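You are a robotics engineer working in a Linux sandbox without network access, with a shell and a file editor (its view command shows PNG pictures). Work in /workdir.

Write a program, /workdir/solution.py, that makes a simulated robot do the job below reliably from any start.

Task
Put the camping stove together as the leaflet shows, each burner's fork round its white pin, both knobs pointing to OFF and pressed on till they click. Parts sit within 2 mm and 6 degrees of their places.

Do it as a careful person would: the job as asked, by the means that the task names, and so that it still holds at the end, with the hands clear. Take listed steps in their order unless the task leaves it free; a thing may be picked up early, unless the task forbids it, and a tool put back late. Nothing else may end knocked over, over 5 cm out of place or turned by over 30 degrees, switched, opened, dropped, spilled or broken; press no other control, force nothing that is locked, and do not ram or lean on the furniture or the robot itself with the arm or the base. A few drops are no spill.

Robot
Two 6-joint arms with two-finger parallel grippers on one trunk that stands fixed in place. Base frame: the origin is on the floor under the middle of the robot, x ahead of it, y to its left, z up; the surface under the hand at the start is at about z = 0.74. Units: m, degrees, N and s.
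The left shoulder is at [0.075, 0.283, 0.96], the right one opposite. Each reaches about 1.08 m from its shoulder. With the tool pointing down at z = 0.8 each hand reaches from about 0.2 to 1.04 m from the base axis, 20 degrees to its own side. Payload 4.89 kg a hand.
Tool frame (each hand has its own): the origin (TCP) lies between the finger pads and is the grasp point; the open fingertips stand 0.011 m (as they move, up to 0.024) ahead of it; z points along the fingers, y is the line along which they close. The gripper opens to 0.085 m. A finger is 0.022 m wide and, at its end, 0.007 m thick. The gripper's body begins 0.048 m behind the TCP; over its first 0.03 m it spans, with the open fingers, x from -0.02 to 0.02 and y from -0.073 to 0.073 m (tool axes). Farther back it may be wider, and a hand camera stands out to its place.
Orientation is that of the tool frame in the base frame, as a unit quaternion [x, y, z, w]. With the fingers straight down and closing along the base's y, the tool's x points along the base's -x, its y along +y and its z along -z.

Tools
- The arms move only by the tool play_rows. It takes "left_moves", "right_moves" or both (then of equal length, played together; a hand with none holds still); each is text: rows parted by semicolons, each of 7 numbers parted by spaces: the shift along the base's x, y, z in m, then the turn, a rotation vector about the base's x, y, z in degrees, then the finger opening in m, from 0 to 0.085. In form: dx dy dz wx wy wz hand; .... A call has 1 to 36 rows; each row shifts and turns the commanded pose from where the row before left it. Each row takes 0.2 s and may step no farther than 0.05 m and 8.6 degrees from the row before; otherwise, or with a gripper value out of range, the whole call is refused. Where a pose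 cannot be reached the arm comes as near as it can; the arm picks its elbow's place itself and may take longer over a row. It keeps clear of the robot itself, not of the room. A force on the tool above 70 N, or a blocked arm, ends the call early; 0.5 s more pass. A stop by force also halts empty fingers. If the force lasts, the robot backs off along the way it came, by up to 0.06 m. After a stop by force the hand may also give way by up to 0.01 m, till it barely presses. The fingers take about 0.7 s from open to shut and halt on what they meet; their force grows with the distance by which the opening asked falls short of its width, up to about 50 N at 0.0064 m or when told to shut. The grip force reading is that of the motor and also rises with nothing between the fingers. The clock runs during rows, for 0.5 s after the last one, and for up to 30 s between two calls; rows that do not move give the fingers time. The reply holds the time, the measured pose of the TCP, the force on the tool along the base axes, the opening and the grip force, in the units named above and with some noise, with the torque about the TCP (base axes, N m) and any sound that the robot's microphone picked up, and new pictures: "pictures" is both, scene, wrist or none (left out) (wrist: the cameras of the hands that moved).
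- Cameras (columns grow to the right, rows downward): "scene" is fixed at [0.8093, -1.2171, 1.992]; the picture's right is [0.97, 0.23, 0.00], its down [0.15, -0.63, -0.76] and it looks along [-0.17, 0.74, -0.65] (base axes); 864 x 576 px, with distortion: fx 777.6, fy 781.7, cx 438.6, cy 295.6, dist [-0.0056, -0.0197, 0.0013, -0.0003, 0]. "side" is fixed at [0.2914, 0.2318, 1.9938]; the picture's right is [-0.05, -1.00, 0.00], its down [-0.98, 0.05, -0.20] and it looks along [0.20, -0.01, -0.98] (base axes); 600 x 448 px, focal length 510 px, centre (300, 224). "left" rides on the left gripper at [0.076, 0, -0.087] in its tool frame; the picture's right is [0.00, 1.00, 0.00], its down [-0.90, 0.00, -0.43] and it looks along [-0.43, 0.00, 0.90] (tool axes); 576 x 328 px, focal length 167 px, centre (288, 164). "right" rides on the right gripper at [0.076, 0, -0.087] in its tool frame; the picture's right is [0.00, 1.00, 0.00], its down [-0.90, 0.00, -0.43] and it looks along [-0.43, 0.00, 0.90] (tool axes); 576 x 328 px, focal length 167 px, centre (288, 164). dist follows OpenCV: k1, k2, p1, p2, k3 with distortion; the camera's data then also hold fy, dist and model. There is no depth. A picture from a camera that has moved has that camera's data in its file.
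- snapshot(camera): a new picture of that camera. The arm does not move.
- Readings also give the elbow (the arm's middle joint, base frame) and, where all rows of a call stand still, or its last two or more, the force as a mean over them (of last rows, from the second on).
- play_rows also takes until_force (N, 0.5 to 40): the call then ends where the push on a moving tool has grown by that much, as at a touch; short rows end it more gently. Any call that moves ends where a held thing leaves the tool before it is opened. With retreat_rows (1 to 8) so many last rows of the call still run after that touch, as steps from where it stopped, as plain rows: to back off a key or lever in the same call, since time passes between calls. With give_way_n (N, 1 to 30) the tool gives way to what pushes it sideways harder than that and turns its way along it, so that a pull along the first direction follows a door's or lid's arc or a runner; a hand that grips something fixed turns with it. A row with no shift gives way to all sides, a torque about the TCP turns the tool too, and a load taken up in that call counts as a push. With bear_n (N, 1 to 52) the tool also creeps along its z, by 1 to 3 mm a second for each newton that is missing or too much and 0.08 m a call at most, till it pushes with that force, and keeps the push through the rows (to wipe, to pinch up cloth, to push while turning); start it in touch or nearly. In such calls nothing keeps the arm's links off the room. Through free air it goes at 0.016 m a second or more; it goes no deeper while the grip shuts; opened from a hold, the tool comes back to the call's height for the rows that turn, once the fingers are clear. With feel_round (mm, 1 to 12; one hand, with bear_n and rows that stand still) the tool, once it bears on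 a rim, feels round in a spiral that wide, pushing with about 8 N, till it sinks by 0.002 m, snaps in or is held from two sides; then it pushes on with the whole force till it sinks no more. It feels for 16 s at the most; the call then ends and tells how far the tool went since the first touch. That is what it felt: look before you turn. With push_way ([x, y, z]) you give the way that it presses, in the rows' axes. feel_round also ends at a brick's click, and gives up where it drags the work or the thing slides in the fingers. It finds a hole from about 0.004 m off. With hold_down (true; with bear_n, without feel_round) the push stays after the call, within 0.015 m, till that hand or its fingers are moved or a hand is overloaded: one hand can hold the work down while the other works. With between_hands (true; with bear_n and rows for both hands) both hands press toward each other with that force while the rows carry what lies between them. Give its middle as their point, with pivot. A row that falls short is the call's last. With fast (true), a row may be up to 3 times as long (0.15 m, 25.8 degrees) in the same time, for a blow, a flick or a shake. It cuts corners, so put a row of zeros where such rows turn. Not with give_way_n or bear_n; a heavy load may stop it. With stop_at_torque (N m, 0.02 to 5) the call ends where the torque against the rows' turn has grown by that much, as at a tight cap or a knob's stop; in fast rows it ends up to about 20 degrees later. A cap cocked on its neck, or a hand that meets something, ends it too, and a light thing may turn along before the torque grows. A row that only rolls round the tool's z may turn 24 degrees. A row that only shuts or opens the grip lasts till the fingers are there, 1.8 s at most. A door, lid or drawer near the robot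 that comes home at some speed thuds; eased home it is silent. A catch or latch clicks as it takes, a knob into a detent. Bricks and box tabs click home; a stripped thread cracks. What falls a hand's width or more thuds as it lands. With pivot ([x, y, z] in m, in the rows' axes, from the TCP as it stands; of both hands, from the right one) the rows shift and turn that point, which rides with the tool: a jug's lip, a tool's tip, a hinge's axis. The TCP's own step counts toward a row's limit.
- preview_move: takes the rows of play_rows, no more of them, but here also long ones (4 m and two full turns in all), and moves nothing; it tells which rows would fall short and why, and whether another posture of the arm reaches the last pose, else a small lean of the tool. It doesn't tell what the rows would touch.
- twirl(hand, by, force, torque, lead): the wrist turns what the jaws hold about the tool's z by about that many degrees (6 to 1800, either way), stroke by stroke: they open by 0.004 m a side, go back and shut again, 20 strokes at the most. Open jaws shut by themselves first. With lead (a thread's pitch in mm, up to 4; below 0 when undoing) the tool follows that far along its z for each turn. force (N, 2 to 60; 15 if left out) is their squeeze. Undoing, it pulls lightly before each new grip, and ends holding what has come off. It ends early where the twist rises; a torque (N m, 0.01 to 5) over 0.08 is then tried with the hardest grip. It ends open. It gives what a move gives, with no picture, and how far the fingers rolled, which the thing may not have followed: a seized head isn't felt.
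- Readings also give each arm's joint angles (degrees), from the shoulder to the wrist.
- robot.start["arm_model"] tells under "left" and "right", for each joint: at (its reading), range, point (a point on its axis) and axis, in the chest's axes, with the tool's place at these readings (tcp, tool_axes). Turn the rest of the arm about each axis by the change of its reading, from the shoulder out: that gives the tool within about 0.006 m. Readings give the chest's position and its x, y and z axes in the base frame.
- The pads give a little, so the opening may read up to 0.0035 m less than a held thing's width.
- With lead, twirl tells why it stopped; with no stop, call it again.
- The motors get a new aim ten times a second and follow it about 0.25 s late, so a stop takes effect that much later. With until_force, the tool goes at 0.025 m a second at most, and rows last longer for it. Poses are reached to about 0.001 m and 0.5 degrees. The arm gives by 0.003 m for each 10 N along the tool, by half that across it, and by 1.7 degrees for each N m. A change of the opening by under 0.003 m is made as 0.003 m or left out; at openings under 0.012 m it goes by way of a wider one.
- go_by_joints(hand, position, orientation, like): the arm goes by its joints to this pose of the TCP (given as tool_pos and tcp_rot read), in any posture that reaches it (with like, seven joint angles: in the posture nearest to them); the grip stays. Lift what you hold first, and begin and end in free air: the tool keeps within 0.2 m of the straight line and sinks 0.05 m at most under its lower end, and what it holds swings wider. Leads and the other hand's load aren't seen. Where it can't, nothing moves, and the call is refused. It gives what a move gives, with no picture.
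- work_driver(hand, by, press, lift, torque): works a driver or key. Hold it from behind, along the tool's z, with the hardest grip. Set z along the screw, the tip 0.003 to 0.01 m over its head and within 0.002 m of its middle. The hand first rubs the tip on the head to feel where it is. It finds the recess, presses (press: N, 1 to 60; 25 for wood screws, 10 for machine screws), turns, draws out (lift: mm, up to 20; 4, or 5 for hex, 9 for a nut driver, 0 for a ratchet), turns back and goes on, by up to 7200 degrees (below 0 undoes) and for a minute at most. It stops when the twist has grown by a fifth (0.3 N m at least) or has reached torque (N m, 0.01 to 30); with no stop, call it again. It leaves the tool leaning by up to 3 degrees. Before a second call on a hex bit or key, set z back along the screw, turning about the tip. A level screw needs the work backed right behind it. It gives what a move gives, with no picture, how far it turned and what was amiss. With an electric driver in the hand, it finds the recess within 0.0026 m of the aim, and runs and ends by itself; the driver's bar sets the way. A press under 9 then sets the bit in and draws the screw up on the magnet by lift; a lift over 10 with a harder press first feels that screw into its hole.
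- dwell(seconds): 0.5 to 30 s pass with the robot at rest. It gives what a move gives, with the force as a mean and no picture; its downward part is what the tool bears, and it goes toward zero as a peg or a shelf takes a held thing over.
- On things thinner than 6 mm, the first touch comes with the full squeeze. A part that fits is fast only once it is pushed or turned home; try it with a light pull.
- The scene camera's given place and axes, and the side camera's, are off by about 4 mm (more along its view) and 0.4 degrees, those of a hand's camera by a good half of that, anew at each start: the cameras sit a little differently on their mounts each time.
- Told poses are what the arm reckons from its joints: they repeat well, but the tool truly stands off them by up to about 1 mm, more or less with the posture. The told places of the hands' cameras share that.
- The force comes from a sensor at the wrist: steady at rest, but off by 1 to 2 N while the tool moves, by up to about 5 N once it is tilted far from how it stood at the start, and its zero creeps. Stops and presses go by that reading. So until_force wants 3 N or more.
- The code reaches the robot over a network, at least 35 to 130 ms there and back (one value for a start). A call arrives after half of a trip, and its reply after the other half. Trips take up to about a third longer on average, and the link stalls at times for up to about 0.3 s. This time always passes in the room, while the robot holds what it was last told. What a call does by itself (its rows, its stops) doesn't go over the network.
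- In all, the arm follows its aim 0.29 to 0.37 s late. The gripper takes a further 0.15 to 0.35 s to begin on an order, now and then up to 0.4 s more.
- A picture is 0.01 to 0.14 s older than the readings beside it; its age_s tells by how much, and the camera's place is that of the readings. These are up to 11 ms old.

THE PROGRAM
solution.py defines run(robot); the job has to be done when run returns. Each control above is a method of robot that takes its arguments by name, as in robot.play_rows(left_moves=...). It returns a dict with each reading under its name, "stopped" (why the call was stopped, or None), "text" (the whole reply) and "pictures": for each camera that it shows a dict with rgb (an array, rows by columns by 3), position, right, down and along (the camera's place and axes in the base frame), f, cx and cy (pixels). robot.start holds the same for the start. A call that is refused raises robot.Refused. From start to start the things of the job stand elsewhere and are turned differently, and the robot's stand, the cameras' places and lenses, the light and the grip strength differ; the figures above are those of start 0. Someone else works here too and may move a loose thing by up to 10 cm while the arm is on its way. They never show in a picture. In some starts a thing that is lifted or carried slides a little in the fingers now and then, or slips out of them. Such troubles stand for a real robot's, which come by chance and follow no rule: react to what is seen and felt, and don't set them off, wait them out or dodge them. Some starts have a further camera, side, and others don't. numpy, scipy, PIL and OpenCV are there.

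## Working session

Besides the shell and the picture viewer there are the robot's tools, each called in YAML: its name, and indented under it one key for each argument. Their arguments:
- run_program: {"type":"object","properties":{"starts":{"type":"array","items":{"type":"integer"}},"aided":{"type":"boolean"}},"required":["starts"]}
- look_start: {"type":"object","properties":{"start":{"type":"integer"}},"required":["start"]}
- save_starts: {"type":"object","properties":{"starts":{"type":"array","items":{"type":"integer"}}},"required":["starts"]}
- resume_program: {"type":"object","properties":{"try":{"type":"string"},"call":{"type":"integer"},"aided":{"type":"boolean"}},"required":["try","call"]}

Start 0 reads:
time: 0.0
left_tool_pos: [0.5813, 0.343, 1.0398]
left_tcp_rot: [0.0, 1.0, -0.001, -0.001]
left_contact_force: [0.0, 0.0, 0.0]
left_torque: [0.0, 0.0, 0.0]
left_opening: 0.0853
left_grip_force: 0.0
left_joint angles: [-6.4, 4.2, 0.0, 100.8, 105.0, 89.9, -6.4]
left_elbow: [0.0921, 0.417, 1.3842]
right_tool_pos: [0.5916, -0.2257, 1.105]
right_tcp_rot: [-0.001, 1.0, 0.0, 0.0]
right_contact_force: [0.0, 0.0, 0.0]
right_torque: [0.0, 0.0, 0.0]
right_opening: 0.0853
right_grip_force: 0.1
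right_joint angles: [6.4, 8.0, 0.0, 86.9, 95.0, 90.0, 6.3]
right_elbow: [0.1178, -0.4059, 1.381]
chest position: [0.0, -0.0, 0.9601]
chest axes: [[1.0, 0.0, 0.0], [0.0, 1.0, 0.0], [0.0, 0.0, 1.0]]
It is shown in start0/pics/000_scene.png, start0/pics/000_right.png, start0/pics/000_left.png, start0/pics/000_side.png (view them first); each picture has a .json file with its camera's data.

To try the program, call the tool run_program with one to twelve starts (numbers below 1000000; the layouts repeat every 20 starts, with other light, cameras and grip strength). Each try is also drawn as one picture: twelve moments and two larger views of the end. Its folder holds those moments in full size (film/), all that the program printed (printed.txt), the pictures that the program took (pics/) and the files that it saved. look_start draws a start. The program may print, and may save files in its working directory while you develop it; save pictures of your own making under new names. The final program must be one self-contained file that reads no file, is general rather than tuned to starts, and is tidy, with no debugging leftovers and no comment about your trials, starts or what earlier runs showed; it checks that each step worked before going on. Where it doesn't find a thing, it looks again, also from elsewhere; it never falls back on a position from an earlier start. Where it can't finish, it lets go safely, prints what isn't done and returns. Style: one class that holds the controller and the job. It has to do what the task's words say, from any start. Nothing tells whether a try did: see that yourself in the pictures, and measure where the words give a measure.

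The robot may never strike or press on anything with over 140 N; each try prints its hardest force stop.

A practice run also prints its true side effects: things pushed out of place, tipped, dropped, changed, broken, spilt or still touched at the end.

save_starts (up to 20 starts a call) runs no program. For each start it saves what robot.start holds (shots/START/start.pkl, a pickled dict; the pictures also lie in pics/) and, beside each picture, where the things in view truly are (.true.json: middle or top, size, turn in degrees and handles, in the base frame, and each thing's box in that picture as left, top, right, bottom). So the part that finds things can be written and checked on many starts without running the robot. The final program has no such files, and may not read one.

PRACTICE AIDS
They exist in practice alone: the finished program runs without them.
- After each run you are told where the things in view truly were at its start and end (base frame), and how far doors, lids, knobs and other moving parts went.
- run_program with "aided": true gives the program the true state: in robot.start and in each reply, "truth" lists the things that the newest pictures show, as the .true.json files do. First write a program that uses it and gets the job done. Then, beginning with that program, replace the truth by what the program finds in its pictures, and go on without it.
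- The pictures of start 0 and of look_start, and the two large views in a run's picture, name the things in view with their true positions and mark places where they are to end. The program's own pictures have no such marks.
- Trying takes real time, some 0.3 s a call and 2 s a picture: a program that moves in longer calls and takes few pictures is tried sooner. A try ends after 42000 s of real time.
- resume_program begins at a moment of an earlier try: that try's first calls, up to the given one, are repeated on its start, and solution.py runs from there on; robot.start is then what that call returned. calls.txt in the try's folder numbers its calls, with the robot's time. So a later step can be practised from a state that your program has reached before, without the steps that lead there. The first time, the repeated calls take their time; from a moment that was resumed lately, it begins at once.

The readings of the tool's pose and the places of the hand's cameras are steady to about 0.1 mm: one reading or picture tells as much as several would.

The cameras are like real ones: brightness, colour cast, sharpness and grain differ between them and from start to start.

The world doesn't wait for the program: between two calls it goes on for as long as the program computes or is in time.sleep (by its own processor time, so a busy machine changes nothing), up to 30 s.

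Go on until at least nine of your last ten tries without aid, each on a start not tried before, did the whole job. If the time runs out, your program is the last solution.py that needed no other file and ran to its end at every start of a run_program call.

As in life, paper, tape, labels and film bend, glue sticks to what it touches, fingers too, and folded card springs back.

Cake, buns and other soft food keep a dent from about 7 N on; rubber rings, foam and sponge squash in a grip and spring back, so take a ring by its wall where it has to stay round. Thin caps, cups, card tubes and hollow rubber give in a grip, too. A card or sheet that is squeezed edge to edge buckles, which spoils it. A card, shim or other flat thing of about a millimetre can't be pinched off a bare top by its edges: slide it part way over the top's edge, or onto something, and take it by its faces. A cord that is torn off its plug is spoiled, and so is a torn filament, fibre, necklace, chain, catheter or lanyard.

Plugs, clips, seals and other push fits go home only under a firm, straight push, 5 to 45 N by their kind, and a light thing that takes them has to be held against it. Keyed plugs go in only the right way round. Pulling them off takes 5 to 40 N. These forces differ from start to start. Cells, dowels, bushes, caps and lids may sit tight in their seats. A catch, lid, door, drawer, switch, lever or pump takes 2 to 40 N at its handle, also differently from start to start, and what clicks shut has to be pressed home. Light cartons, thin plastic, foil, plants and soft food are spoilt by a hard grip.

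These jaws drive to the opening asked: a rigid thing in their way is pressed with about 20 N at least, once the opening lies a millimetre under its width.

```bash
cd /workdir; ls -laR . | head -50; cat start0/pics/*.json; nproc; free -g; python3 -V; pip list 2>/dev/null
```

```text
.:
total 16
drwxr-xr-x  4 agent agent 4096 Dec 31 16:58 .
drwxr-xr-x 22 root  root  4096 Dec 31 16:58 ..
drwxr-xr-x  2 agent agent 4096 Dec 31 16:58 pics
drwxr-xr-x  3 agent agent 4096 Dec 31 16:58 start0

./pics:
total 8
drwxr-xr-x 2 agent agent 4096 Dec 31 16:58 .
drwxr-xr-x 4 agent agent 4096 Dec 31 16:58 ..

./start0:
total 12
drwxr-xr-x 3 agent agent 4096 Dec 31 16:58 .
drwxr-xr-x 4 agent agent 4096 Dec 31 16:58 ..
drwxr-xr-x 2 agent agent 4096 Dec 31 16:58 pics

./start0/pics:
total 1464
drwxr-xr-x 2 agent agent   4096 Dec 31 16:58 .
drwxr-xr-x 3 agent agent   4096 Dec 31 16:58 ..
-rw-r--r-- 1 agent agent    195 Jan  1  1970 000_left.json
-rw-r--r-- 1 agent agent 269857 Jan  1  1970 000_left.png
-rw-r--r-- 1 agent agent    195 Jan  1  1970 000_right.json
-rw-r--r-- 1 agent agent 230202 Jan  1  1970 000_right.png
-rw-r--r-- 1 agent agent    275 Jan  1  1970 000_scene.json
-rw-r--r-- 1 agent agent 628197 Jan  1  1970 000_scene.png
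-rw-r--r-- 1 agent agent    198 Jan  1  1970 000_side.json
-rw-r--r-- 1 agent agent 338827 Jan  1  1970 000_side.png
{"position": [0.5055, 0.344, 1.1261], "right": [-0.0005, 1.0, -0.0023], "down": [0.903, 0.0014, 0.4296], "along": [0.4296, -0.0019, -0.9029], "f": 166.8, "cx": 288.0, "cy": 164.0, "age_s": 0.031}{"position": [0.5157, -0.2257, 1.1922], "right": [-0.0015, 1.0, 0.0001], "down": [0.9021, 0.0013, 0.4314], "along": [0.4314, 0.0008, -0.9021], "f": 166.8, "cx": 288.0, "cy": 164.0, "age_s": 0.04}{"position": [0.8093, -1.2171, 1.992], "right": [0.9736, 0.2282, 0.0], "down": [0.1474, -0.629, -0.7633], "along": [-0.1742, 0.7432, -0.646], "f": 777.6, "cx": 438.6, "cy": 295.6, "fy": 781.7, "dist": [-0.0056, -0.0197, 0.0013, -0.0003, 0], "model": "radial", "age_s": 0.047}{"position": [0.2914, 0.2318, 1.9938], "right": [-0.0508, -0.9987, 0.0], "down": [-0.9777, 0.0498, -0.2041], "along": [0.2038, -0.0104, -0.979], "f": 510.0, "cx": 300.0, "cy": 224.0, "age_s": 0.046}2
               total        used        free      shared  buff/cache   available
Mem:               3           0           3           0           0           3
Swap:              0           0           0
Python 3.13.15
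```

View /workdir/start0/pics/000_scene.png

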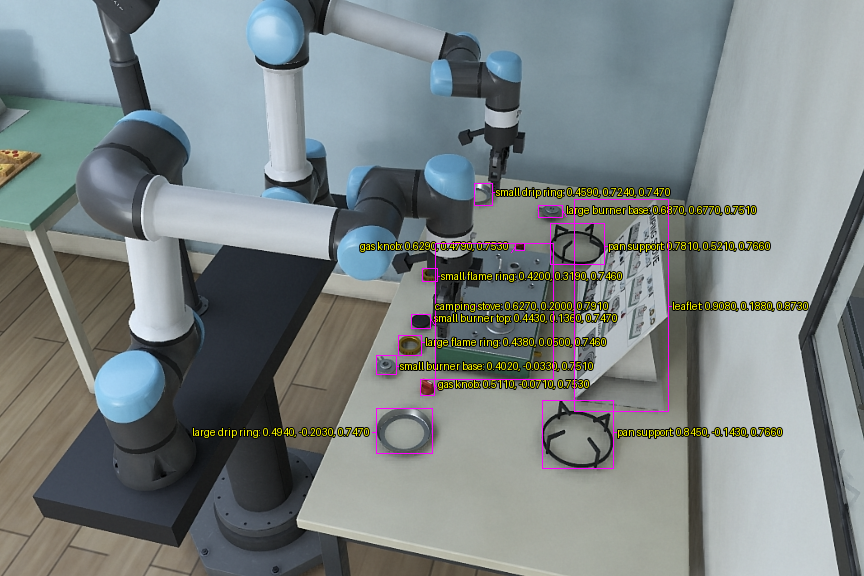

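View /workdir/start0/pics/000_side.png

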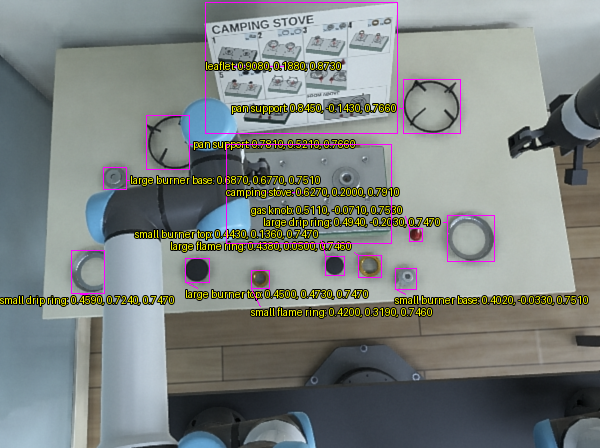

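View /workdir/start0/pics/000_left.png

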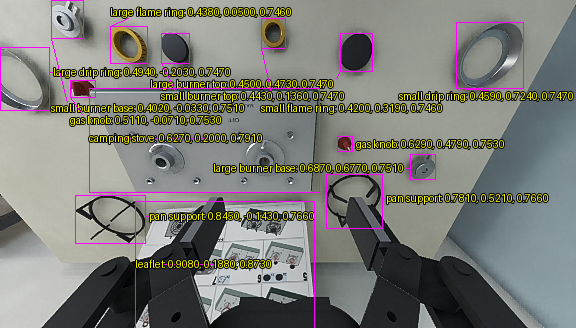

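View /workdir/start0/pics/000_right.png

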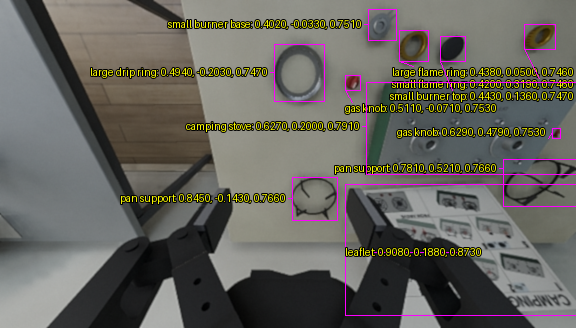

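save_starts:
  starts: [0,1,2,3,4,5,6,7,8,9,10,11,12,13,14,15,16,17,18,19]

```text
shots/0: start.pkl, pics/000_scene.true.json, pics/000_right.true.json, pics/000_left.true.json, pics/000_side.true.json
shots/1: start.pkl, pics/000_scene.true.json, pics/000_right.true.json, pics/000_left.true.json, pics/000_side.true.json
shots/2: start.pkl, pics/000_scene.true.json, pics/000_right.true.json, pics/000_left.true.json, pics/000_side.true.json
shots/3: start.pkl, pics/000_scene.true.json, pics/000_right.true.json, pics/000_left.true.json, pics/000_side.true.json
shots/4: start.pkl, pics/000_scene.true.json, pics/000_right.true.json, pics/000_left.true.json, pics/000_side.true.json
shots/5: start.pkl, pics/000_scene.true.json, pics/000_right.true.json, pics/000_left.true.json, pics/000_side.true.json
shots/6: start.pkl, pics/000_scene.true.json, pics/000_right.true.json, pics/000_left.true.json, pics/000_side.true.json
shots/7: start.pkl, pics/000_scene.true.json, pics/000_right.true.json, pics/000_left.true.json, pics/000_side.true.json
shots/8: start.pkl, pics/000_scene.true.json, pics/000_right.true.json, pics/000_left.true.json, pics/000_side.true.json
shots/9: start.pkl, pics/000_scene.true.json, pics/000_right.true.json, pics/000_left.true.json, pics/000_side.true.json
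shots/10: start.pkl, pics/000_scene.true.json, pics/000_right.true.json, pics/000_left.true.json, pics/000_side.true.json
shots/11: start.pkl, pics/000_scene.true.json, pics/000_right.true.json, pics/000_left.true.json, pics/000_side.true.json
shots/12: start.pkl, pics/000_scene.true.json, pics/000_right.true.json, pics/000_left.true.json, pics/000_side.true.json
shots/13: start.pkl, pics/000_scene.true.json, pics/000_right.true.json, pics/000_left.true.json, pics/000_side.true.json
shots/14: start.pkl, pics/000_scene.true.json, pics/000_right.true.json, pics/000_left.true.json, pics/000_side.true.json
shots/15: start.pkl, pics/000_scene.true.json, pics/000_right.true.json, pics/000_left.true.json, pics/000_side.true.json
shots/16: start.pkl, pics/000_scene.true.json, pics/000_right.true.json, pics/000_left.true.json, pics/000_side.true.json
shots/17: start.pkl, pics/000_scene.true.json, pics/000_right.true.json, pics/000_left.true.json, pics/000_side.true.json
shots/18: start.pkl, pics/000_scene.true.json, pics/000_right.true.json, pics/000_left.true.json, pics/000_side.true.json
shots/19: start.pkl, pics/000_scene.true.json, pics/000_right.true.json, pics/000_left.true.json, pics/000_side.true.json
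```

```bash
cd /workdir; ls shots/0 shots/0/pics; cat shots/0/pics/000_scene.true.json; echo; python3 -c "
import pickle
s=pickle.load(open('shots/0/start.pkl','rb'))
for k,v in s.items():
    if k=='pictures':
        for c,p in v.items(): print(c,{a:(b.shape if a=='rgb' else b) for a,b in p.items()})
    else: print(k,v)
"; python3 -c "
import numpy,scipy,cv2,PIL;print(numpy.__version__,scipy.__version__,cv2.__version__,PIL.__version__)"; python3 -c "import matplotlib"; python3 -c "import torch"; python3 -c "import sklearn"; which gcc g++ cc
```

```text
shots/0:
pics
start.pkl

shots/0/pics:
000_left.json
000_left.png
000_left.true.json
000_right.json
000_right.png
000_right.true.json
000_scene.json
000_scene.png
000_scene.true.json
000_side.json
000_side.png
000_side.true.json
{"time_s": 0.0, "things": [{"name": "large drip ring", "centre": [0.494, -0.203, 0.747], "size": [0.116, 0.116, 0.015], "yaw": 104.0, "tilt": 0, "foot_top_z": [0.74, 0.755], "box": [376, 408, 432, 453]}, {"name": "large burner base", "centre": [0.687, 0.677, 0.751], "size": [0.056, 0.068, 0.023], "yaw": -92.0, "tilt": 0, "foot_top_z": [0.74, 0.763], "box": [538, 205, 562, 217]}, {"name": "large flame ring", "centre": [0.438, 0.05, 0.746], "size": [0.054, 0.054, 0.013], "yaw": -90.0, "tilt": 0, "foot_top_z": [0.74, 0.753], "box": [398, 335, 421, 355]}, {"name": "large burner top", "centre": [0.45, 0.473, 0.747], "size": [0.058, 0.058, 0.014], "yaw": -117.0, "tilt": 0, "foot_top_z": [0.74, 0.754]}, {"name": "pan support", "centre": [0.781, 0.521, 0.766], "size": [0.145, 0.145, 0.053], "yaw": -162.0, "tilt": 0, "foot_top_z": [0.74, 0.793], "box": [550, 223, 604, 264]}, {"name": "small drip ring", "centre": [0.459, 0.724, 0.747], "size": [0.104, 0.104, 0.015], "yaw": 121.0, "tilt": 0, "foot_top_z":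 [0.74, 0.755], "box": [474, 183, 492, 205]}, {"name": "small burner base", "centre": [0.402, -0.033, 0.751], "size": [0.044, 0.056, 0.023], "yaw": -137.0, "tilt": 0, "foot_top_z": [0.74, 0.763], "box": [376, 355, 396, 374]}, {"name": "small flame ring", "centre": [0.42, 0.319, 0.746], "size": [0.042, 0.042, 0.013], "yaw": -46.0, "tilt": 0, "foot_top_z": [0.74, 0.753], "box": [422, 268, 437, 281]}, {"name": "small burner top", "centre": [0.443, 0.136, 0.747], "size": [0.046, 0.046, 0.014], "yaw": -173.0, "tilt": 0, "foot_top_z": [0.74, 0.754], "box": [411, 314, 430, 328]}, {"name": "pan support", "centre": [0.845, -0.143, 0.766], "size": [0.145, 0.145, 0.053], "yaw": -97.0, "tilt": 0, "foot_top_z": [0.74, 0.793], "box": [542, 400, 613, 468]}, {"name": "gas knob", "centre": [0.629, 0.479, 0.753], "size": [0.03, 0.03, 0.027], "yaw": -55.0, "tilt": 0, "foot_top_z": [0.74, 0.767], "box": [515, 243, 524, 250]}, {"name": "gas knob", "centre": [0.511, -0.071, 0.753], "size": [0.03, 0.03, 0.027], "yaw": -109.0, "tilt": 0, "foot_top_z": [0.74, 0.767], "box": [420, 379, 434, 395]}, {"name": "camping stove", "centre": [0.627, 0.2, 0.791], "size": [0.4, 0.232, 0.103], "yaw": -90.0, "tilt": 0, "foot_top_z": [0.74, 0.843], "box": [435, 243, 553, 379]}, {"name": "leaflet", "centre": [0.908, 0.188, 0.873], "size": [0.42, 0.193, 0.265], "yaw": -86.0, "tilt": 0, "foot_top_z": [0.74, 1.005], "box": [574, 199, 668, 411]}]}
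stopped None
text time: 0.0
left_tool_pos: [0.5813, 0.343, 1.0398]
left_tcp_rot: [0.0, 1.0, -0.001, -0.001]
left_contact_force: [0.0, 0.0, 0.0]
left_torque: [0.0, 0.0, 0.0]
left_opening: 0.0853
left_grip_force: 0.0
left_joint angles: [-6.4, 4.2, 0.0, 100.8, 105.0, 89.9, -6.4]
left_elbow: [0.0921, 0.417, 1.3842]
right_tool_pos: [0.5916, -0.2257, 1.105]
right_tcp_rot: [-0.001, 1.0, 0.0, 0.0]
right_contact_force: [0.0, 0.0, 0.0]
right_torque: [0.0, 0.0, 0.0]
right_opening: 0.0853
right_grip_force: 0.1
right_joint angles: [6.4, 8.0, 0.0, 86.9, 95.0, 90.0, 6.3]
right_elbow: [0.1178, -0.4059, 1.381]
chest position: [0.0, -0.0, 0.9601]
chest axes: [[1.0, 0.0, 0.0], [0.0, 1.0, 0.0], [0.0, 0.0, 1.0]]
time 0.0
left_tool_pos [0.5813, 0.343, 1.0398]
left_tcp_rot [0.0, 1.0, -0.001, -0.001]
left_contact_force [0.0, 0.0, 0.0]
left_torque [0.0, 0.0, 0.0]
left_opening 0.0853
left_grip_force 0.0
left_joint angles [-6.4, 4.2, 0.0, 100.8, 105.0, 89.9, -6.4]
left_elbow [0.0921, 0.417, 1.3842]
right_tool_pos [0.5916, -0.2257, 1.105]
right_tcp_rot [-0.001, 1.0, 0.0, 0.0]
right_contact_force [0.0, 0.0, 0.0]
right_torque [0.0, 0.0, 0.0]
right_opening 0.0853
right_grip_force 0.1
right_joint angles [6.4, 8.0, 0.0, 86.9, 95.0, 90.0, 6.3]
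right_elbow [0.1178, -0.4059, 1.381]
chest position [0.0, -0.0, 0.9601]
chest axes [[1.0, 0.0, 0.0], [0.0, 1.0, 0.0], [0.0, 0.0, 1.0]]
scene {'position': array([ 0.8093, -1.2171,  1.992 ]), 'right': array([0.9736, 0.2282, 0.    ]), 'down': array([ 0.1474, -0.629 , -0.7633]), 'along': array([-0.1742,  0.7432, -0.646 ]), 'f': 777.6, 'cx': 438.6, 'cy': 295.6, 'fy': 781.7, 'dist': array([-0.0056, -0.0197,  0.0013, -0.0003,  0.    ]), 'model': 'radial', 'age_s': 0.047, 'rgb': (576, 864, 3)}
right {'position': array([ 0.5157, -0.2257,  1.1922]), 'right': array([-1.5e-03,  1.0e+00,  1.0e-04]), 'down': array([0.9021, 0.0013, 0.4314]), 'along': array([ 4.314e-01,  8.000e-04, -9.021e-01]), 'f': 166.8, 'cx': 288.0, 'cy': 164.0, 'age_s': 0.04, 'rgb': (328, 576, 3)}
left {'position': array([0.5055, 0.344 , 1.1261]), 'right': array([-5.0e-04,  1.0e+00, -2.3e-03]), 'down': array([0.903 , 0.0014, 0.4296]), 'along': array([ 0.4296, -0.0019, -0.9029]), 'f': 166.8, 'cx': 288.0, 'cy': 164.0, 'age_s': 0.031, 'rgb': (328, 576, 3)}
side {'position': array([0.2914, 0.2318, 1.9938]), 'right': array([-0.0508, -0.9987,  0.    ]), 'down': array([-0.9777,  0.0498, -0.2041]), 'along': array([ 0.2038, -0.0104, -0.979 ]), 'f': 510.0, 'cx': 300.0, 'cy': 224.0, 'age_s': 0.046, 'rgb': (448, 600, 3)}
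arm_model {'left': {'at': [-6.38, 4.23, 0.0, 100.84, 105.0, 89.89, -6.38], 'range': [[-170.0, 170.0], [-95.0, 112.0], [0.0, 0.0], [2.0, 164.0], [-66.0, 273.0], [-170.0, 170.0], [-175.0, 175.0]], 'point': [[0.06, 0.42, 0.0], [0.0753, 0.2829, 0.0], [0.0753, 0.2829, 0.0], [0.0919, 0.4165, 0.4238], [0.4681, 0.4586, 0.3219], [0.4822, 0.3324, 0.3219], [0.5815, 0.3432, 0.2218]], 'axis': [[0.0, 0.0, -1.0], [-0.1111, 0.9938, 0.0], [0.0, 0.0, 0.0], [-0.1111, 0.9938, 0.0], [0.1111, -0.9938, 0.0], [0.9938, 0.1111, -0.0013], [0.0011, 0.0021, 1.0]], 'slides': [False, False, False, False, False, False, False], 'tcp': [0.5813, 0.3429, 0.0797], 'tool_axes': [[-1.0, 0.0, 0.0011], [0.0, 1.0, -0.0021], [-0.0011, -0.0021, -1.0]]}, 'right': {'at': [6.37, 8.02, 0.0, 86.92, 94.97, 89.99, 6.32], 'range': [[-170.0, 170.0], [-95.0, 112.0], [0.0, 0.0], [2.0, 164.0], [-66.0, 273.0], [-170.0, 170.0], [-175.0, 175.0]], 'point': [[0.06, -0.42, 0.0], [0.0447, -0.2829, 0.0], [0.0447, -0.2829, 0.0], [0.1181, -0.4065, 0.4208], [0.5063, -0.3631, 0.3871], [0.4922, -0.2369, 0.3871], [0.5916, -0.2258, 0.2872]], 'axis': [[0.0, 0.0, 1.0], [-0.111, 0.9938, 0.0], [0.0, 0.0, 0.0], [-0.111, 0.9938, 0.0], [0.111, -0.9938, 0.0], [-0.9938, -0.111, -0.0006], [0.0006, 0.0002, -1.0]], 'slides': [False, False, False, False, False, False, False], 'tcp': [0.5917, -0.2257, 0.1452], 'tool_axes': [[-1.0, -0.0009, -0.0006], [-0.0009, 1.0, 0.0002], [0.0006, 0.0002, -1.0]]}}
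2.3.5 1.16.1 4.12.0 12.3.0Traceback (most recent call last):
  File "<string>", line 1, in <module>
    import matplotlib
ModuleNotFoundError: No module named 'matplotlib'
Traceback (most recent call last):
  File "<string>", line 1, in <module>
    import torch
ModuleNotFoundError: No module named 'torch'
Traceback (most recent call last):
  File "<string>", line 1, in <module>
    import sklearn
ModuleNotFoundError: No module named 'sklearn'
which: no gcc in (/usr/local/sbin:/usr/local/bin:/usr/sbin:/usr/bin:/sbin:/bin)
which: no g++ in (/usr/local/sbin:/usr/local/bin:/usr/sbin:/usr/bin:/sbin:/bin)
which: no cc in (/usr/local/sbin:/usr/local/bin:/usr/sbin:/usr/bin:/sbin:/bin)
```

```bash
cd /workdir; python3 -c "
import pickle,json,glob,numpy as np,cv2
ims=[]
for i in range(20):
    s=pickle.load(open(f'shots/{i}/start.pkl','rb'))
    T={}
    for f in glob.glob(f'shots/{i}/pics/*.true.json'):
        for t in json.load(open(f))['things']:
            T[(t['name'],tuple(t['centre']))]=t
    print(i,list(s['pictures']),s['left_tool_pos'],s['right_tool_pos'],s['chest position'],s['pictures']['scene']['position'],s['pictures']['left']['f'],s['pictures']['right']['f'], s['pictures']['left']['rgb'].shape)
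    for k,t in sorted(T.items()): print('    ',t['name'],t['centre'],t['size'],t['yaw'],t['tilt'])
    ims.append(cv2.resize(s['pictures']['scene']['rgb'],(432,288),interpolation=cv2.INTER_AREA))
cv2.imwrite('m.png',np.vstack([np.hstack(ims[i*4:i*4+4]) for i in range(5)])[:,:,::-1])
"
```

```text
0 ['scene', 'right', 'left', 'side'] [0.5813, 0.343, 1.0398] [0.5916, -0.2257, 1.105] [0.0, -0.0, 0.9601] [ 0.8093 -1.2171  1.992 ] 166.8 166.8 (328, 576, 3)
     camping stove [0.627, 0.2, 0.791] [0.4, 0.232, 0.103] -90.0 0
     gas knob [0.511, -0.071, 0.753] [0.03, 0.03, 0.027] -109.0 0
     gas knob [0.629, 0.479, 0.753] [0.03, 0.03, 0.027] -55.0 0
     large burner base [0.687, 0.677, 0.751] [0.056, 0.068, 0.023] -92.0 0
     large burner top [0.45, 0.473, 0.747] [0.058, 0.058, 0.014] -117.0 0
     large drip ring [0.494, -0.203, 0.747] [0.116, 0.116, 0.015] 104.0 0
     large flame ring [0.438, 0.05, 0.746] [0.054, 0.054, 0.013] -90.0 0
     leaflet [0.908, 0.188, 0.873] [0.42, 0.193, 0.265] -86.0 0
     pan support [0.781, 0.521, 0.766] [0.145, 0.145, 0.053] -162.0 0
     pan support [0.845, -0.143, 0.766] [0.145, 0.145, 0.053] -97.0 0
     small burner base [0.402, -0.033, 0.751] [0.044, 0.056, 0.023] -137.0 0
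     small burner top [0.443, 0.136, 0.747] [0.046, 0.046, 0.014] -173.0 0
     small drip ring [0.459, 0.724, 0.747] [0.104, 0.104, 0.015] 121.0 0
     small flame ring [0.42, 0.319, 0.746] [0.042, 0.042, 0.013] -46.0 0
1 ['scene', 'right', 'left', 'side'] [0.5604, 0.0159, 1.0371] [0.5501, -0.5424, 1.0882] [0.0, 0.0001, 0.96] [ 0.6241 -0.5705  1.7877] 166.8 166.8 (328, 576, 3)
     camping stove [0.527, 0.1, 0.791] [0.4, 0.232, 0.103] -90.0 0
     gas knob [0.476, 0.355, 0.753] [0.03, 0.03, 0.027] 167.0 0
     gas knob [0.667, -0.329, 0.753] [0.03, 0.03, 0.027] -110.0 0
     large burner base [0.303, 0.324, 0.751] [0.056, 0.068, 0.023] 153.0 0
     large burner top [0.342, -0.045, 0.747] [0.058, 0.058, 0.014] 15.0 0
     large drip ring [0.381, -0.306, 0.747] [0.116, 0.116, 0.015] -91.0 0
     large flame ring [0.311, 0.068, 0.746] [0.054, 0.054, 0.013] 111.0 0
     leaflet [0.78, 0.149, 0.873] [0.42, 0.193, 0.265] -94.0 0
     pan support [0.536, -0.198, 0.766] [0.145, 0.145, 0.053] 2.0 0
     pan support [0.586, 0.533, 0.766] [0.145, 0.145, 0.053] -64.0 0
     small burner base [0.46, -0.407, 0.751] [0.044, 0.056, 0.023] -82.0 0
     small burner top [0.317, -0.162, 0.747] [0.046, 0.046, 0.014] 129.0 0
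     small drip ring [0.388, 0.546, 0.747] [0.104, 0.104, 0.015] -43.0 0
     small flame ring [0.355, 0.17, 0.746] [0.042, 0.042, 0.013] -57.0 0
2 ['scene', 'right', 'left', 'side'] [0.5605, 0.0043, 1.0457] [0.4447, -0.3932, 1.0523] [0.0001, -0.0, 0.9601] [-0.0573 -0.3682  1.7589] 166.8 166.8 (328, 576, 3)
     camping stove [0.527, 0.05, 0.791] [0.4, 0.232, 0.103] -90.0 0
     gas knob [0.442, -0.204, 0.753] [0.03, 0.03, 0.027] -91.0 0
     gas knob [0.496, 0.554, 0.753] [0.03, 0.03, 0.027] 29.0 0
     large burner base [0.616, 0.578, 0.751] [0.056, 0.068, 0.023] 180.0 0
     large burner top [0.35, 0.028, 0.747] [0.058, 0.058, 0.014] -120.0 0
     large drip ring [0.382, -0.41, 0.747] [0.116, 0.116, 0.015] -91.0 0
     large flame ring [0.351, -0.066, 0.746] [0.054, 0.054, 0.013] 76.0 0
     leaflet [0.821, -0.037, 0.873] [0.42, 0.193, 0.265] -92.0 0
     pan support [0.579, 0.365, 0.766] [0.145, 0.145, 0.053] 17.0 0
     pan support [0.591, -0.291, 0.766] [0.145, 0.145, 0.053] -59.0 0
     small burner base [0.397, -0.267, 0.751] [0.044, 0.056, 0.023] 87.0 0
     small burner top [0.312, -0.161, 0.747] [0.046, 0.046, 0.014] 178.0 0
     small drip ring [0.373, 0.425, 0.747] [0.104, 0.104, 0.015] -90.0 0
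     small flame ring [0.398, 0.3, 0.746] [0.042, 0.042, 0.013] 144.0 0
3 ['scene', 'right', 'left', 'side'] [0.5252, 0.197, 1.095] [0.6388, -0.2931, 1.0709] [-0.0, -0.0001, 0.96] [-0.0367  0.8673  1.4816] 166.8 166.8 (328, 576, 3)
     camping stove [0.527, 0.15, 0.791] [0.4, 0.232, 0.103] -90.0 0
     gas knob [0.356, -0.066, 0.753] [0.03, 0.03, 0.027] -130.0 0
     gas knob [0.371, 0.594, 0.753] [0.03, 0.03, 0.027] -177.0 0
     large burner base [0.332, 0.397, 0.751] [0.056, 0.068, 0.023] -87.0 0
     large burner top [0.311, 0.21, 0.747] [0.058, 0.058, 0.014] -90.0 0
     large drip ring [0.434, -0.236, 0.747] [0.116, 0.116, 0.015] 142.0 0
     large flame ring [0.312, 0.009, 0.746] [0.054, 0.054, 0.013] -4.0 0
     leaflet [0.769, 0.184, 0.873] [0.42, 0.193, 0.265] -89.0 0
     pan support [0.565, 0.512, 0.766] [0.145, 0.145, 0.053] -110.0 0
     pan support [0.642, -0.165, 0.766] [0.145, 0.145, 0.053] 165.0 0
     small burner base [0.289, -0.14, 0.751] [0.044, 0.056, 0.023] -18.0 0
     small burner top [0.336, 0.093, 0.747] [0.046, 0.046, 0.014] 28.0 0
     small drip ring [0.337, 0.498, 0.747] [0.104, 0.104, 0.015] 179.0 0
     small flame ring [0.304, 0.299, 0.746] [0.042, 0.042, 0.013] 49.0 0
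4 ['scene', 'right', 'left', 'side'] [0.6223, 0.1472, 1.0526] [0.5268, -0.3245, 1.071] [0.0001, -0.0001, 0.9599] [ 0.8451 -0.7073  1.4609] 166.8 166.8 (328, 576, 3)
     camping stove [0.577, 0.1, 0.791] [0.4, 0.232, 0.103] -90.0 0
     gas knob [0.541, -0.385, 0.753] [0.03, 0.03, 0.027] 97.0 0
     gas knob [0.727, 0.613, 0.753] [0.03, 0.03, 0.027] 33.0 0
     large burner base [0.394, 0.419, 0.751] [0.056, 0.068, 0.023] 63.0 0
     large burner top [0.371, 0.171, 0.747] [0.058, 0.058, 0.014] -88.0 0
     large drip ring [0.445, -0.274, 0.747] [0.116, 0.116, 0.015] 76.0 0
     large flame ring [0.525, -0.149, 0.746] [0.054, 0.054, 0.013] -84.0 0
     leaflet [0.853, 0.095, 0.873] [0.42, 0.193, 0.265] -91.0 0
     pan support [0.572, 0.437, 0.766] [0.145, 0.145, 0.053] -65.0 0
     pan support [0.655, -0.219, 0.766] [0.145, 0.145, 0.053] -79.0 0
     small burner base [0.381, -0.14, 0.751] [0.044, 0.056, 0.023] 145.0 0
     small burner top [0.382, 0.044, 0.747] [0.046, 0.046, 0.014] -174.0 0
     small drip ring [0.387, 0.552, 0.747] [0.104, 0.104, 0.015] -72.0 0
     small flame ring [0.377, 0.25, 0.746] [0.042, 0.042, 0.013] -9.0 0
5 ['scene', 'right', 'left', 'side'] [0.683, 0.2056, 1.029] [0.5032, -0.344, 1.0161] [0.0001, -0.0001, 0.96] [ 9.0000e-04 -5.7670e-01  2.0706e+00] 166.8 166.8 (328, 576, 3)
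     camping stove [0.627, 0.1, 0.791] [0.4, 0.232, 0.103] -90.0 0
     gas knob [0.417, -0.273, 0.753] [0.03, 0.03, 0.027] 129.0 0
     gas knob [0.742, 0.541, 0.753] [0.03, 0.03, 0.027] -2.0 0
     large burner base [0.513, 0.427, 0.751] [0.056, 0.068, 0.023] 6.0 0
     large burner top [0.426, 0.157, 0.747] [0.058, 0.058, 0.014] -158.0 0
     large drip ring [0.583, -0.291, 0.747] [0.116, 0.116, 0.015] 94.0 0
     large flame ring [0.416, -0.077, 0.746] [0.054, 0.054, 0.013] 95.0 0
     leaflet [0.942, 0.082, 0.873] [0.42, 0.193, 0.265] -89.0 0
     pan support [0.653, 0.4, 0.766] [0.145, 0.145, 0.053] -8.0 0
     pan support [0.769, -0.282, 0.766] [0.145, 0.145, 0.053] 134.0 0
     small burner base [0.48, -0.169, 0.751] [0.044, 0.056, 0.023] -84.0 0
     small burner top [0.413, 0.074, 0.747] [0.046, 0.046, 0.014] -112.0 0
     small drip ring [0.457, 0.555, 0.747] [0.104, 0.104, 0.015] -122.0 0
     small flame ring [0.419, 0.252, 0.746] [0.042, 0.042, 0.013] -147.0 0
6 ['scene', 'right', 'left', 'side'] [0.6358, 0.1018, 1.0338] [0.4895, -0.2726, 1.1035] [-0.0001, 0.0002, 0.96] [0.1469 0.8622 1.6146] 166.8 166.8 (328, 576, 3)
     camping stove [0.527, 0.15, 0.791] [0.4, 0.232, 0.103] -90.0 0
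     gas knob [0.452, -0.376, 0.753] [0.03, 0.03, 0.027] 115.0 0
     gas knob [0.593, 0.638, 0.753] [0.03, 0.03, 0.027] 33.0 0
     large burner base [0.331, 0.441, 0.751] [0.056, 0.068, 0.023] -172.0 0
     large burner top [0.361, 0.189, 0.747] [0.058, 0.058, 0.014] -180.0 0
     large drip ring [0.332, -0.28, 0.747] [0.116, 0.116, 0.015] -64.0 0
     large flame ring [0.414, -0.105, 0.746] [0.054, 0.054, 0.013] -158.0 0
     leaflet [0.836, 0.165, 0.873] [0.42, 0.193, 0.265] -92.0 0
     pan support [0.573, 0.479, 0.766] [0.145, 0.145, 0.053] -47.0 0
     pan support [0.637, -0.168, 0.766] [0.145, 0.145, 0.053] -137.0 0
     small burner base [0.462, -0.23, 0.751] [0.044, 0.056, 0.023] 80.0 0
     small burner top [0.36, 0.066, 0.747] [0.046, 0.046, 0.014] -127.0 0
     small drip ring [0.391, 0.618, 0.747] [0.104, 0.104, 0.015] -11.0 0
     small flame ring [0.307, 0.266, 0.746] [0.042, 0.042, 0.013] -5.0 0
7 ['scene', 'right', 'left', 'side'] [0.621, 0.3885, 1.082] [0.605, -0.1833, 1.0181] [0.0001, -0.0001, 0.9601] [ 0.1994 -0.3711  1.674 ] 166.8 166.8 (328, 576, 3)
     camping stove [0.577, 0.25, 0.791] [0.4, 0.232, 0.103] -90.0 0
     gas knob [0.613, -0.208, 0.753] [0.03, 0.03, 0.027] -155.0 0
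     gas knob [0.618, 0.688, 0.753] [0.03, 0.03, 0.027] -160.0 0
     large burner base [0.374, 0.512, 0.751] [0.056, 0.068, 0.023] 148.0 0
     large burner top [0.364, 0.411, 0.747] [0.058, 0.058, 0.014] 140.0 0
     large drip ring [0.411, -0.181, 0.747] [0.116, 0.116, 0.015] -118.0 0
     large flame ring [0.386, 0.051, 0.746] [0.054, 0.054, 0.013] 14.0 0
     leaflet [0.899, 0.264, 0.873] [0.42, 0.193, 0.265] -90.0 0
     pan support [0.593, -0.048, 0.766] [0.145, 0.145, 0.053] -172.0 0
     pan support [0.667, 0.56, 0.766] [0.145, 0.145, 0.053] 87.0 0
     small burner base [0.407, -0.041, 0.751] [0.044, 0.056, 0.023] -7.0 0
     small burner top [0.39, 0.155, 0.747] [0.046, 0.046, 0.014] -94.0 0
     small drip ring [0.389, 0.662, 0.747] [0.104, 0.104, 0.015] -179.0 0
     small flame ring [0.522, 0.551, 0.746] [0.042, 0.042, 0.013] 137.0 0
8 ['scene', 'right', 'left', 'side'] [0.6548, 0.1998, 1.0251] [0.6482, -0.3301, 1.0306] [0.0, 0.0001, 0.9601] [0.0552 0.8466 1.4935] 166.8 166.8 (328, 576, 3)
     camping stove [0.577, 0.15, 0.791] [0.4, 0.232, 0.103] -90.0 0
     gas knob [0.389, 0.613, 0.753] [0.03, 0.03, 0.027] -164.0 0
     gas knob [0.632, -0.326, 0.753] [0.03, 0.03, 0.027] -25.0 0
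     large burner base [0.381, 0.404, 0.751] [0.056, 0.068, 0.023] -41.0 0
     large burner top [0.393, 0.171, 0.747] [0.058, 0.058, 0.014] -25.0 0
     large drip ring [0.5, -0.318, 0.747] [0.116, 0.116, 0.015] 95.0 0
     large flame ring [0.391, 0.006, 0.746] [0.054, 0.054, 0.013] -6.0 0
     leaflet [0.856, 0.183, 0.873] [0.42, 0.193, 0.265] -87.0 0
     pan support [0.593, 0.552, 0.766] [0.145, 0.145, 0.053] -1.0 0
     pan support [0.693, -0.162, 0.766] [0.145, 0.145, 0.053] -78.0 0
     small burner base [0.449, -0.123, 0.751] [0.044, 0.056, 0.023] 149.0 0
     small burner top [0.407, 0.084, 0.747] [0.046, 0.046, 0.014] 29.0 0
     small drip ring [0.413, 0.522, 0.747] [0.104, 0.104, 0.015] -85.0 0
     small flame ring [0.41, 0.293, 0.746] [0.042, 0.042, 0.013] 57.0 0
9 ['scene', 'right', 'left', 'side'] [0.5321, 0.1766, 1.091] [0.6023, -0.289, 1.1168] [-0.0002, -0.0001, 0.96] [0.0419 0.8182 1.6287] 166.8 166.8 (328, 576, 3)
     camping stove [0.527, 0.1, 0.791] [0.4, 0.232, 0.103] -90.0 0
     gas knob [0.358, 0.476, 0.753] [0.03, 0.03, 0.027] -12.0 0
     gas knob [0.521, -0.391, 0.753] [0.03, 0.03, 0.027] 0.0 0
     large burner base [0.311, 0.363, 0.751] [0.056, 0.068, 0.023] -159.0 0
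     large burner top [0.44, 0.38, 0.747] [0.058, 0.058, 0.014] 107.0 0
     large drip ring [0.367, -0.343, 0.747] [0.116, 0.116, 0.015] 139.0 0
     large flame ring [0.33, -0.003, 0.746] [0.054, 0.054, 0.013] -107.0 0
     leaflet [0.796, -0.024, 0.873] [0.42, 0.193, 0.265] -98.0 0
     pan support [0.547, -0.212, 0.766] [0.145, 0.145, 0.053] -96.0 0
     pan support [0.616, 0.404, 0.766] [0.145, 0.145, 0.053] -85.0 0
     small burner base [0.345, -0.145, 0.751] [0.044, 0.056, 0.023] -179.0 0
     small burner top [0.331, 0.162, 0.747] [0.046, 0.046, 0.014] 135.0 0
     small drip ring [0.457, 0.621, 0.747] [0.104, 0.104, 0.015] -122.0 0
     small flame ring [0.329, 0.262, 0.746] [0.042, 0.042, 0.013] 22.0 0
10 ['scene', 'right', 'left', 'side'] [0.518, 0.2133, 1.1146] [0.5272, -0.1902, 1.1014] [0.0, 0.0002, 0.9598] [ 0.9194 -0.3882  1.7089] 166.8 166.8 (328, 576, 3)
     camping stove [0.627, 0.2, 0.791] [0.4, 0.232, 0.103] -90.0 0
     gas knob [0.747, 0.741, 0.753] [0.03, 0.03, 0.027] 60.0 0
     gas knob [0.749, -0.263, 0.753] [0.03, 0.03, 0.027] 178.0 0
     large burner base [0.404, 0.47, 0.751] [0.056, 0.068, 0.023] 158.0 0
     large burner top [0.423, 0.328, 0.747] [0.058, 0.058, 0.014] 25.0 0
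     large drip ring [0.473, -0.263, 0.747] [0.116, 0.116, 0.015] 79.0 0
     large flame ring [0.439, 0.052, 0.746] [0.054, 0.054, 0.013] -73.0 0
     pan support [0.665, -0.121, 0.766] [0.145, 0.145, 0.053] -173.0 0
     pan support [0.668, 0.539, 0.766] [0.145, 0.145, 0.053] -101.0 0
     small burner base [0.488, -0.084, 0.751] [0.044, 0.056, 0.023] -30.0 0
     small burner top [0.399, -0.097, 0.747] [0.046, 0.046, 0.014] 17.0 0
     small drip ring [0.491, 0.639, 0.747] [0.104, 0.104, 0.015] 34.0 0
     small flame ring [0.492, 0.445, 0.746] [0.042, 0.042, 0.013] 96.0 0
11 ['scene', 'right', 'left', 'side'] [0.5302, 0.1819, 1.0598] [0.5859, -0.3373, 1.0345] [0.0, -0.0001, 0.96] [ 0.0292 -1.0026  2.2388] 166.8 166.8 (328, 576, 3)
     camping stove [0.777, 0.1, 0.791] [0.4, 0.232, 0.103] -90.0 0
     gas knob [0.743, 0.494, 0.753] [0.03, 0.03, 0.027] -37.0 0
     gas knob [0.898, -0.243, 0.753] [0.03, 0.03, 0.027] 20.0 0
     large burner base [0.606, 0.516, 0.751] [0.056, 0.068, 0.023] -95.0 0
     large burner top [0.609, 0.398, 0.747] [0.058, 0.058, 0.014] -57.0 0
     large drip ring [0.609, -0.323, 0.747] [0.116, 0.116, 0.015] -109.0 0
     large flame ring [0.604, 0.012, 0.746] [0.054, 0.054, 0.013] 170.0 0
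     pan support [0.787, -0.213, 0.766] [0.145, 0.145, 0.053] -91.0 0
     pan support [0.885, 0.486, 0.766] [0.145, 0.145, 0.053] 64.0 0
     small burner base [0.676, -0.447, 0.751] [0.044, 0.056, 0.023] 17.0 0
     small burner top [0.567, 0.13, 0.747] [0.046, 0.046, 0.014] -28.0 0
     small drip ring [0.646, 0.632, 0.747] [0.104, 0.104, 0.015] -172.0 0
     small flame ring [0.569, 0.31, 0.746] [0.042, 0.042, 0.013] 8.0 0
12 ['scene', 'right', 'left', 'side'] [0.5477, 0.1191, 1.0346] [0.5415, -0.3575, 1.0878] [-0.0001, -0.0, 0.96] [0.8083 0.6205 1.713 ] 166.8 166.8 (328, 576, 3)
     camping stove [0.477, 0.1, 0.791] [0.4, 0.232, 0.103] -90.0 0
     gas knob [0.312, -0.43, 0.753] [0.03, 0.03, 0.027] 92.0 0
     gas knob [0.43, 0.371, 0.753] [0.03, 0.03, 0.027] 174.0 0
     large burner base [0.33, 0.377, 0.751] [0.056, 0.068, 0.023] 131.0 0
     large burner top [0.267, 0.166, 0.747] [0.058, 0.058, 0.014] -49.0 0
     large drip ring [0.325, -0.324, 0.747] [0.116, 0.116, 0.015] -68.0 0
     large flame ring [0.266, -0.072, 0.746] [0.054, 0.054, 0.013] 112.0 0
     leaflet [0.758, 0.12, 0.873] [0.42, 0.193, 0.265] -93.0 0
     pan support [0.59, -0.288, 0.766] [0.145, 0.145, 0.053] 13.0 0
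     pan support [0.629, 0.469, 0.766] [0.145, 0.145, 0.053] 119.0 0
     small burner base [0.351, -0.152, 0.751] [0.044, 0.056, 0.023] 163.0 0
     small burner top [0.247, 0.051, 0.747] [0.046, 0.046, 0.014] 85.0 0
     small drip ring [0.332, 0.565, 0.747] [0.104, 0.104, 0.015] 143.0 0
     small flame ring [0.303, 0.272, 0.746] [0.042, 0.042, 0.013] 100.0 0
13 ['scene', 'right', 'left', 'side'] [0.5411, 0.1462, 1.1195] [0.6983, -0.3369, 1.0267] [-0.0001, -0.0001, 0.9599] [-0.1381  0.8032  1.479 ] 166.8 166.8 (328, 576, 3)
     camping stove [0.527, 0.1, 0.791] [0.4, 0.232, 0.103] -90.0 0
     gas knob [0.412, 0.611, 0.753] [0.03, 0.03, 0.027] 113.0 0
     gas knob [0.568, -0.391, 0.753] [0.03, 0.03, 0.027] -149.0 0
     large burner base [0.453, 0.356, 0.751] [0.056, 0.068, 0.023] 91.0 0
     large burner top [0.365, 0.168, 0.747] [0.058, 0.058, 0.014] -89.0 0
     large drip ring [0.363, -0.24, 0.747] [0.116, 0.116, 0.015] 92.0 0
     large flame ring [0.289, -0.033, 0.746] [0.054, 0.054, 0.013] 63.0 0
     leaflet [0.834, 0.063, 0.873] [0.42, 0.193, 0.265] -94.0 0
     pan support [0.608, 0.435, 0.766] [0.145, 0.145, 0.053] 164.0 0
     pan support [0.62, -0.221, 0.766] [0.145, 0.145, 0.053] -102.0 0
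     small burner base [0.302, -0.126, 0.751] [0.044, 0.056, 0.023] 10.0 0
     small burner top [0.348, 0.077, 0.747] [0.046, 0.046, 0.014] 19.0 0
     small drip ring [0.409, 0.491, 0.747] [0.104, 0.104, 0.015] -4.0 0
     small flame ring [0.31, 0.251, 0.746] [0.042, 0.042, 0.013] -108.0 0
14 ['scene', 'right', 'left', 'side'] [0.5571, 0.2551, 1.0988] [0.5953, -0.3126, 1.0803] [0.0001, 0.0001, 0.9601] [0.7989 0.7329 1.773 ] 166.8 166.8 (328, 576, 3)
     camping stove [0.627, 0.2, 0.791] [0.4, 0.232, 0.103] -90.0 0
     gas knob [0.577, 0.601, 0.753] [0.03, 0.03, 0.027] -2.0 0
     gas knob [0.69, -0.271, 0.753] [0.03, 0.03, 0.027] -40.0 0
     large burner base [0.585, 0.459, 0.751] [0.056, 0.068, 0.023] -89.0 0
     large burner top [0.443, 0.306, 0.747] [0.058, 0.058, 0.014] -76.0 0
     large drip ring [0.444, -0.251, 0.747] [0.116, 0.116, 0.015] 173.0 0
     large flame ring [0.436, 0.047, 0.746] [0.054, 0.054, 0.013] -55.0 0
     leaflet [0.894, 0.305, 0.873] [0.42, 0.193, 0.265] -95.0 0
     pan support [0.707, 0.642, 0.766] [0.145, 0.145, 0.053] -93.0 0
     pan support [0.82, -0.097, 0.766] [0.145, 0.145, 0.053] -83.0 0
     small burner base [0.564, -0.133, 0.751] [0.044, 0.056, 0.023] 89.0 0
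     small burner top [0.434, 0.135, 0.747] [0.046, 0.046, 0.014] -166.0 0
     small drip ring [0.437, 0.652, 0.747] [0.104, 0.104, 0.015] -103.0 0
     small flame ring [0.477, 0.54, 0.746] [0.042, 0.042, 0.013] -8.0 0
15 ['scene', 'right', 'left', 'side'] [0.544, 0.1354, 1.094] [0.6068, -0.3203, 1.0898] [-0.0, 0.0001, 0.9601] [ 0.2944 -0.8109  1.4546] 166.8 166.8 (328, 576, 3)
     camping stove [0.477, 0.15, 0.791] [0.4, 0.232, 0.103] -90.0 0
     gas knob [0.442, 0.679, 0.753] [0.03, 0.03, 0.027] -119.0 0
     gas knob [0.588, -0.395, 0.753] [0.03, 0.03, 0.027] -121.0 0
     large burner base [0.36, 0.411, 0.751] [0.056, 0.068, 0.023] 168.0 0
     large burner top [0.266, 0.229, 0.747] [0.058, 0.058, 0.014] -75.0 0
     large drip ring [0.357, -0.327, 0.747] [0.116, 0.116, 0.015] -91.0 0
     large flame ring [0.309, 0.058, 0.746] [0.054, 0.054, 0.013] -154.0 0
     leaflet [0.777, 0.096, 0.873] [0.42, 0.193, 0.265] -95.0 0
     pan support [0.545, -0.195, 0.766] [0.145, 0.145, 0.053] 124.0 0
     pan support [0.566, 0.472, 0.766] [0.145, 0.145, 0.053] -4.0 0
     small burner base [0.279, -0.039, 0.751] [0.044, 0.056, 0.023] -113.0 0
     small burner top [0.272, 0.148, 0.747] [0.046, 0.046, 0.014] 77.0 0
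     small drip ring [0.31, 0.6, 0.747] [0.104, 0.104, 0.015] -58.0 0
     small flame ring [0.265, 0.359, 0.746] [0.042, 0.042, 0.013] -95.0 0
16 ['scene', 'right', 'left', 'side'] [0.6179, 0.186, 1.0325] [0.6005, -0.4122, 1.0856] [-0.0, 0.0, 0.96] [-0.0689  0.833   1.5627] 166.8 166.8 (328, 576, 3)
     camping stove [0.527, 0.15, 0.791] [0.4, 0.232, 0.103] -90.0 0
     gas knob [0.426, -0.365, 0.753] [0.03, 0.03, 0.027] 63.0 0
     gas knob [0.67, 0.628, 0.753] [0.03, 0.03, 0.027] 121.0 0
     large burner base [0.432, 0.421, 0.751] [0.056, 0.068, 0.023] -88.0 0
     large burner top [0.364, 0.208, 0.747] [0.058, 0.058, 0.014] -87.0 0
     large drip ring [0.302, -0.241, 0.747] [0.116, 0.116, 0.015] -128.0 0
     large flame ring [0.351, 0.031, 0.746] [0.054, 0.054, 0.013] -108.0 0
     leaflet [0.844, 0.072, 0.873] [0.42, 0.193, 0.265] -90.0 0
     pan support [0.606, -0.24, 0.766] [0.145, 0.145, 0.053] -137.0 0
     pan support [0.613, 0.443, 0.766] [0.145, 0.145, 0.053] -93.0 0
     small burner base [0.431, -0.139, 0.751] [0.044, 0.056, 0.023] -174.0 0
     small burner top [0.304, 0.13, 0.747] [0.046, 0.046, 0.014] 32.0 0
     small drip ring [0.432, 0.608, 0.747] [0.104, 0.104, 0.015] 86.0 0
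     small flame ring [0.322, 0.346, 0.746] [0.042, 0.042, 0.013] -162.0 0
17 ['scene', 'right', 'left', 'side'] [0.5425, 0.1409, 1.0344] [0.5527, -0.4112, 1.0381] [0.0, 0.0001, 0.96] [ 0.0578 -0.4258  1.6864] 166.8 166.8 (328, 576, 3)
     camping stove [0.627, 0.15, 0.791] [0.4, 0.232, 0.103] -90.0 0
     gas knob [0.548, 0.685, 0.753] [0.03, 0.03, 0.027] 33.0 0
     gas knob [0.579, -0.335, 0.753] [0.03, 0.03, 0.027] -179.0 0
     large burner base [0.441, 0.396, 0.751] [0.056, 0.068, 0.023] 32.0 0
     large burner top [0.415, 0.216, 0.747] [0.058, 0.058, 0.014] 176.0 0
     large drip ring [0.464, -0.181, 0.747] [0.116, 0.116, 0.015] 144.0 0
     large flame ring [0.457, 0.009, 0.746] [0.054, 0.054, 0.013] 82.0 0
     pan support [0.621, 0.455, 0.766] [0.145, 0.145, 0.053] -106.0 0
     pan support [0.659, -0.192, 0.766] [0.145, 0.145, 0.053] -75.0 0
     small burner base [0.49, -0.368, 0.751] [0.044, 0.056, 0.023] 130.0 0
     small burner top [0.443, 0.141, 0.747] [0.046, 0.046, 0.014] -174.0 0
     small drip ring [0.448, 0.566, 0.747] [0.104, 0.104, 0.015] -85.0 0
     small flame ring [0.426, 0.295, 0.746] [0.042, 0.042, 0.013] -114.0 0
18 ['scene', 'right', 'left', 'side'] [0.5591, -0.0432, 1.0766] [0.447, -0.4658, 1.0106] [-0.0002, -0.0003, 0.96] [0.8758 0.7388 1.5657] 166.8 166.8 (328, 576, 3)
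     camping stove [0.527, 0.05, 0.791] [0.4, 0.232, 0.103] -90.0 0
     gas knob [0.436, -0.219, 0.753] [0.03, 0.03, 0.027] -38.0 0
     gas knob [0.655, 0.543, 0.753] [0.03, 0.03, 0.027] -3.0 0
     large burner base [0.312, 0.258, 0.751] [0.056, 0.068, 0.023] 168.0 0
     large burner top [0.341, 0.021, 0.747] [0.058, 0.058, 0.014] 7.0 0
     large drip ring [0.391, -0.458, 0.747] [0.116, 0.116, 0.015] -108.0 0
     large flame ring [0.347, -0.088, 0.746] [0.054, 0.054, 0.013] 100.0 0
     leaflet [0.834, -0.017, 0.873] [0.42, 0.193, 0.265] -91.0 0
     pan support [0.589, -0.299, 0.766] [0.145, 0.145, 0.053] -24.0 0
     pan support [0.669, 0.389, 0.766] [0.145, 0.145, 0.053] -140.0 0
     small burner base [0.353, -0.239, 0.751] [0.044, 0.056, 0.023] 74.0 0
     small burner top [0.326, 0.105, 0.747] [0.046, 0.046, 0.014] 77.0 0
     small drip ring [0.412, 0.432, 0.747] [0.104, 0.104, 0.015] 63.0 0
     small flame ring [0.351, 0.173, 0.746] [0.042, 0.042, 0.013] -97.0 0
19 ['scene', 'right', 'left', 'side'] [0.5876, 0.2209, 1.0184] [0.5711, -0.2509, 1.0678] [0.0001, -0.0001, 0.96] [ 0.2342 -0.7286  1.5091] 166.8 166.8 (328, 576, 3)
     camping stove [0.477, 0.15, 0.791] [0.4, 0.232, 0.103] -90.0 0
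     gas knob [0.435, 0.425, 0.753] [0.03, 0.03, 0.027] -26.0 0
     gas knob [0.601, -0.343, 0.753] [0.03, 0.03, 0.027] -59.0 0
     large burner base [0.292, 0.46, 0.751] [0.056, 0.068, 0.023] -74.0 0
     large burner top [0.288, 0.207, 0.747] [0.058, 0.058, 0.014] -106.0 0
     large drip ring [0.368, -0.198, 0.747] [0.116, 0.116, 0.015] 92.0 0
     large flame ring [0.301, 0.109, 0.746] [0.054, 0.054, 0.013] 86.0 0
     leaflet [0.749, 0.165, 0.873] [0.42, 0.193, 0.265] -99.0 0
     pan support [0.571, -0.198, 0.766] [0.145, 0.145, 0.053] 104.0 0
     pan support [0.617, 0.542, 0.766] [0.145, 0.145, 0.053] 178.0 0
     small burner base [0.258, -0.086, 0.751] [0.044, 0.056, 0.023] 5.0 0
     small burner top [0.286, -0.006, 0.747] [0.046, 0.046, 0.014] 150.0 0
     small drip ring [0.35, 0.636, 0.747] [0.104, 0.104, 0.015] 133.0 0
     small flame ring [0.274, 0.356, 0.746] [0.042, 0.042, 0.013] 62.0 0
```

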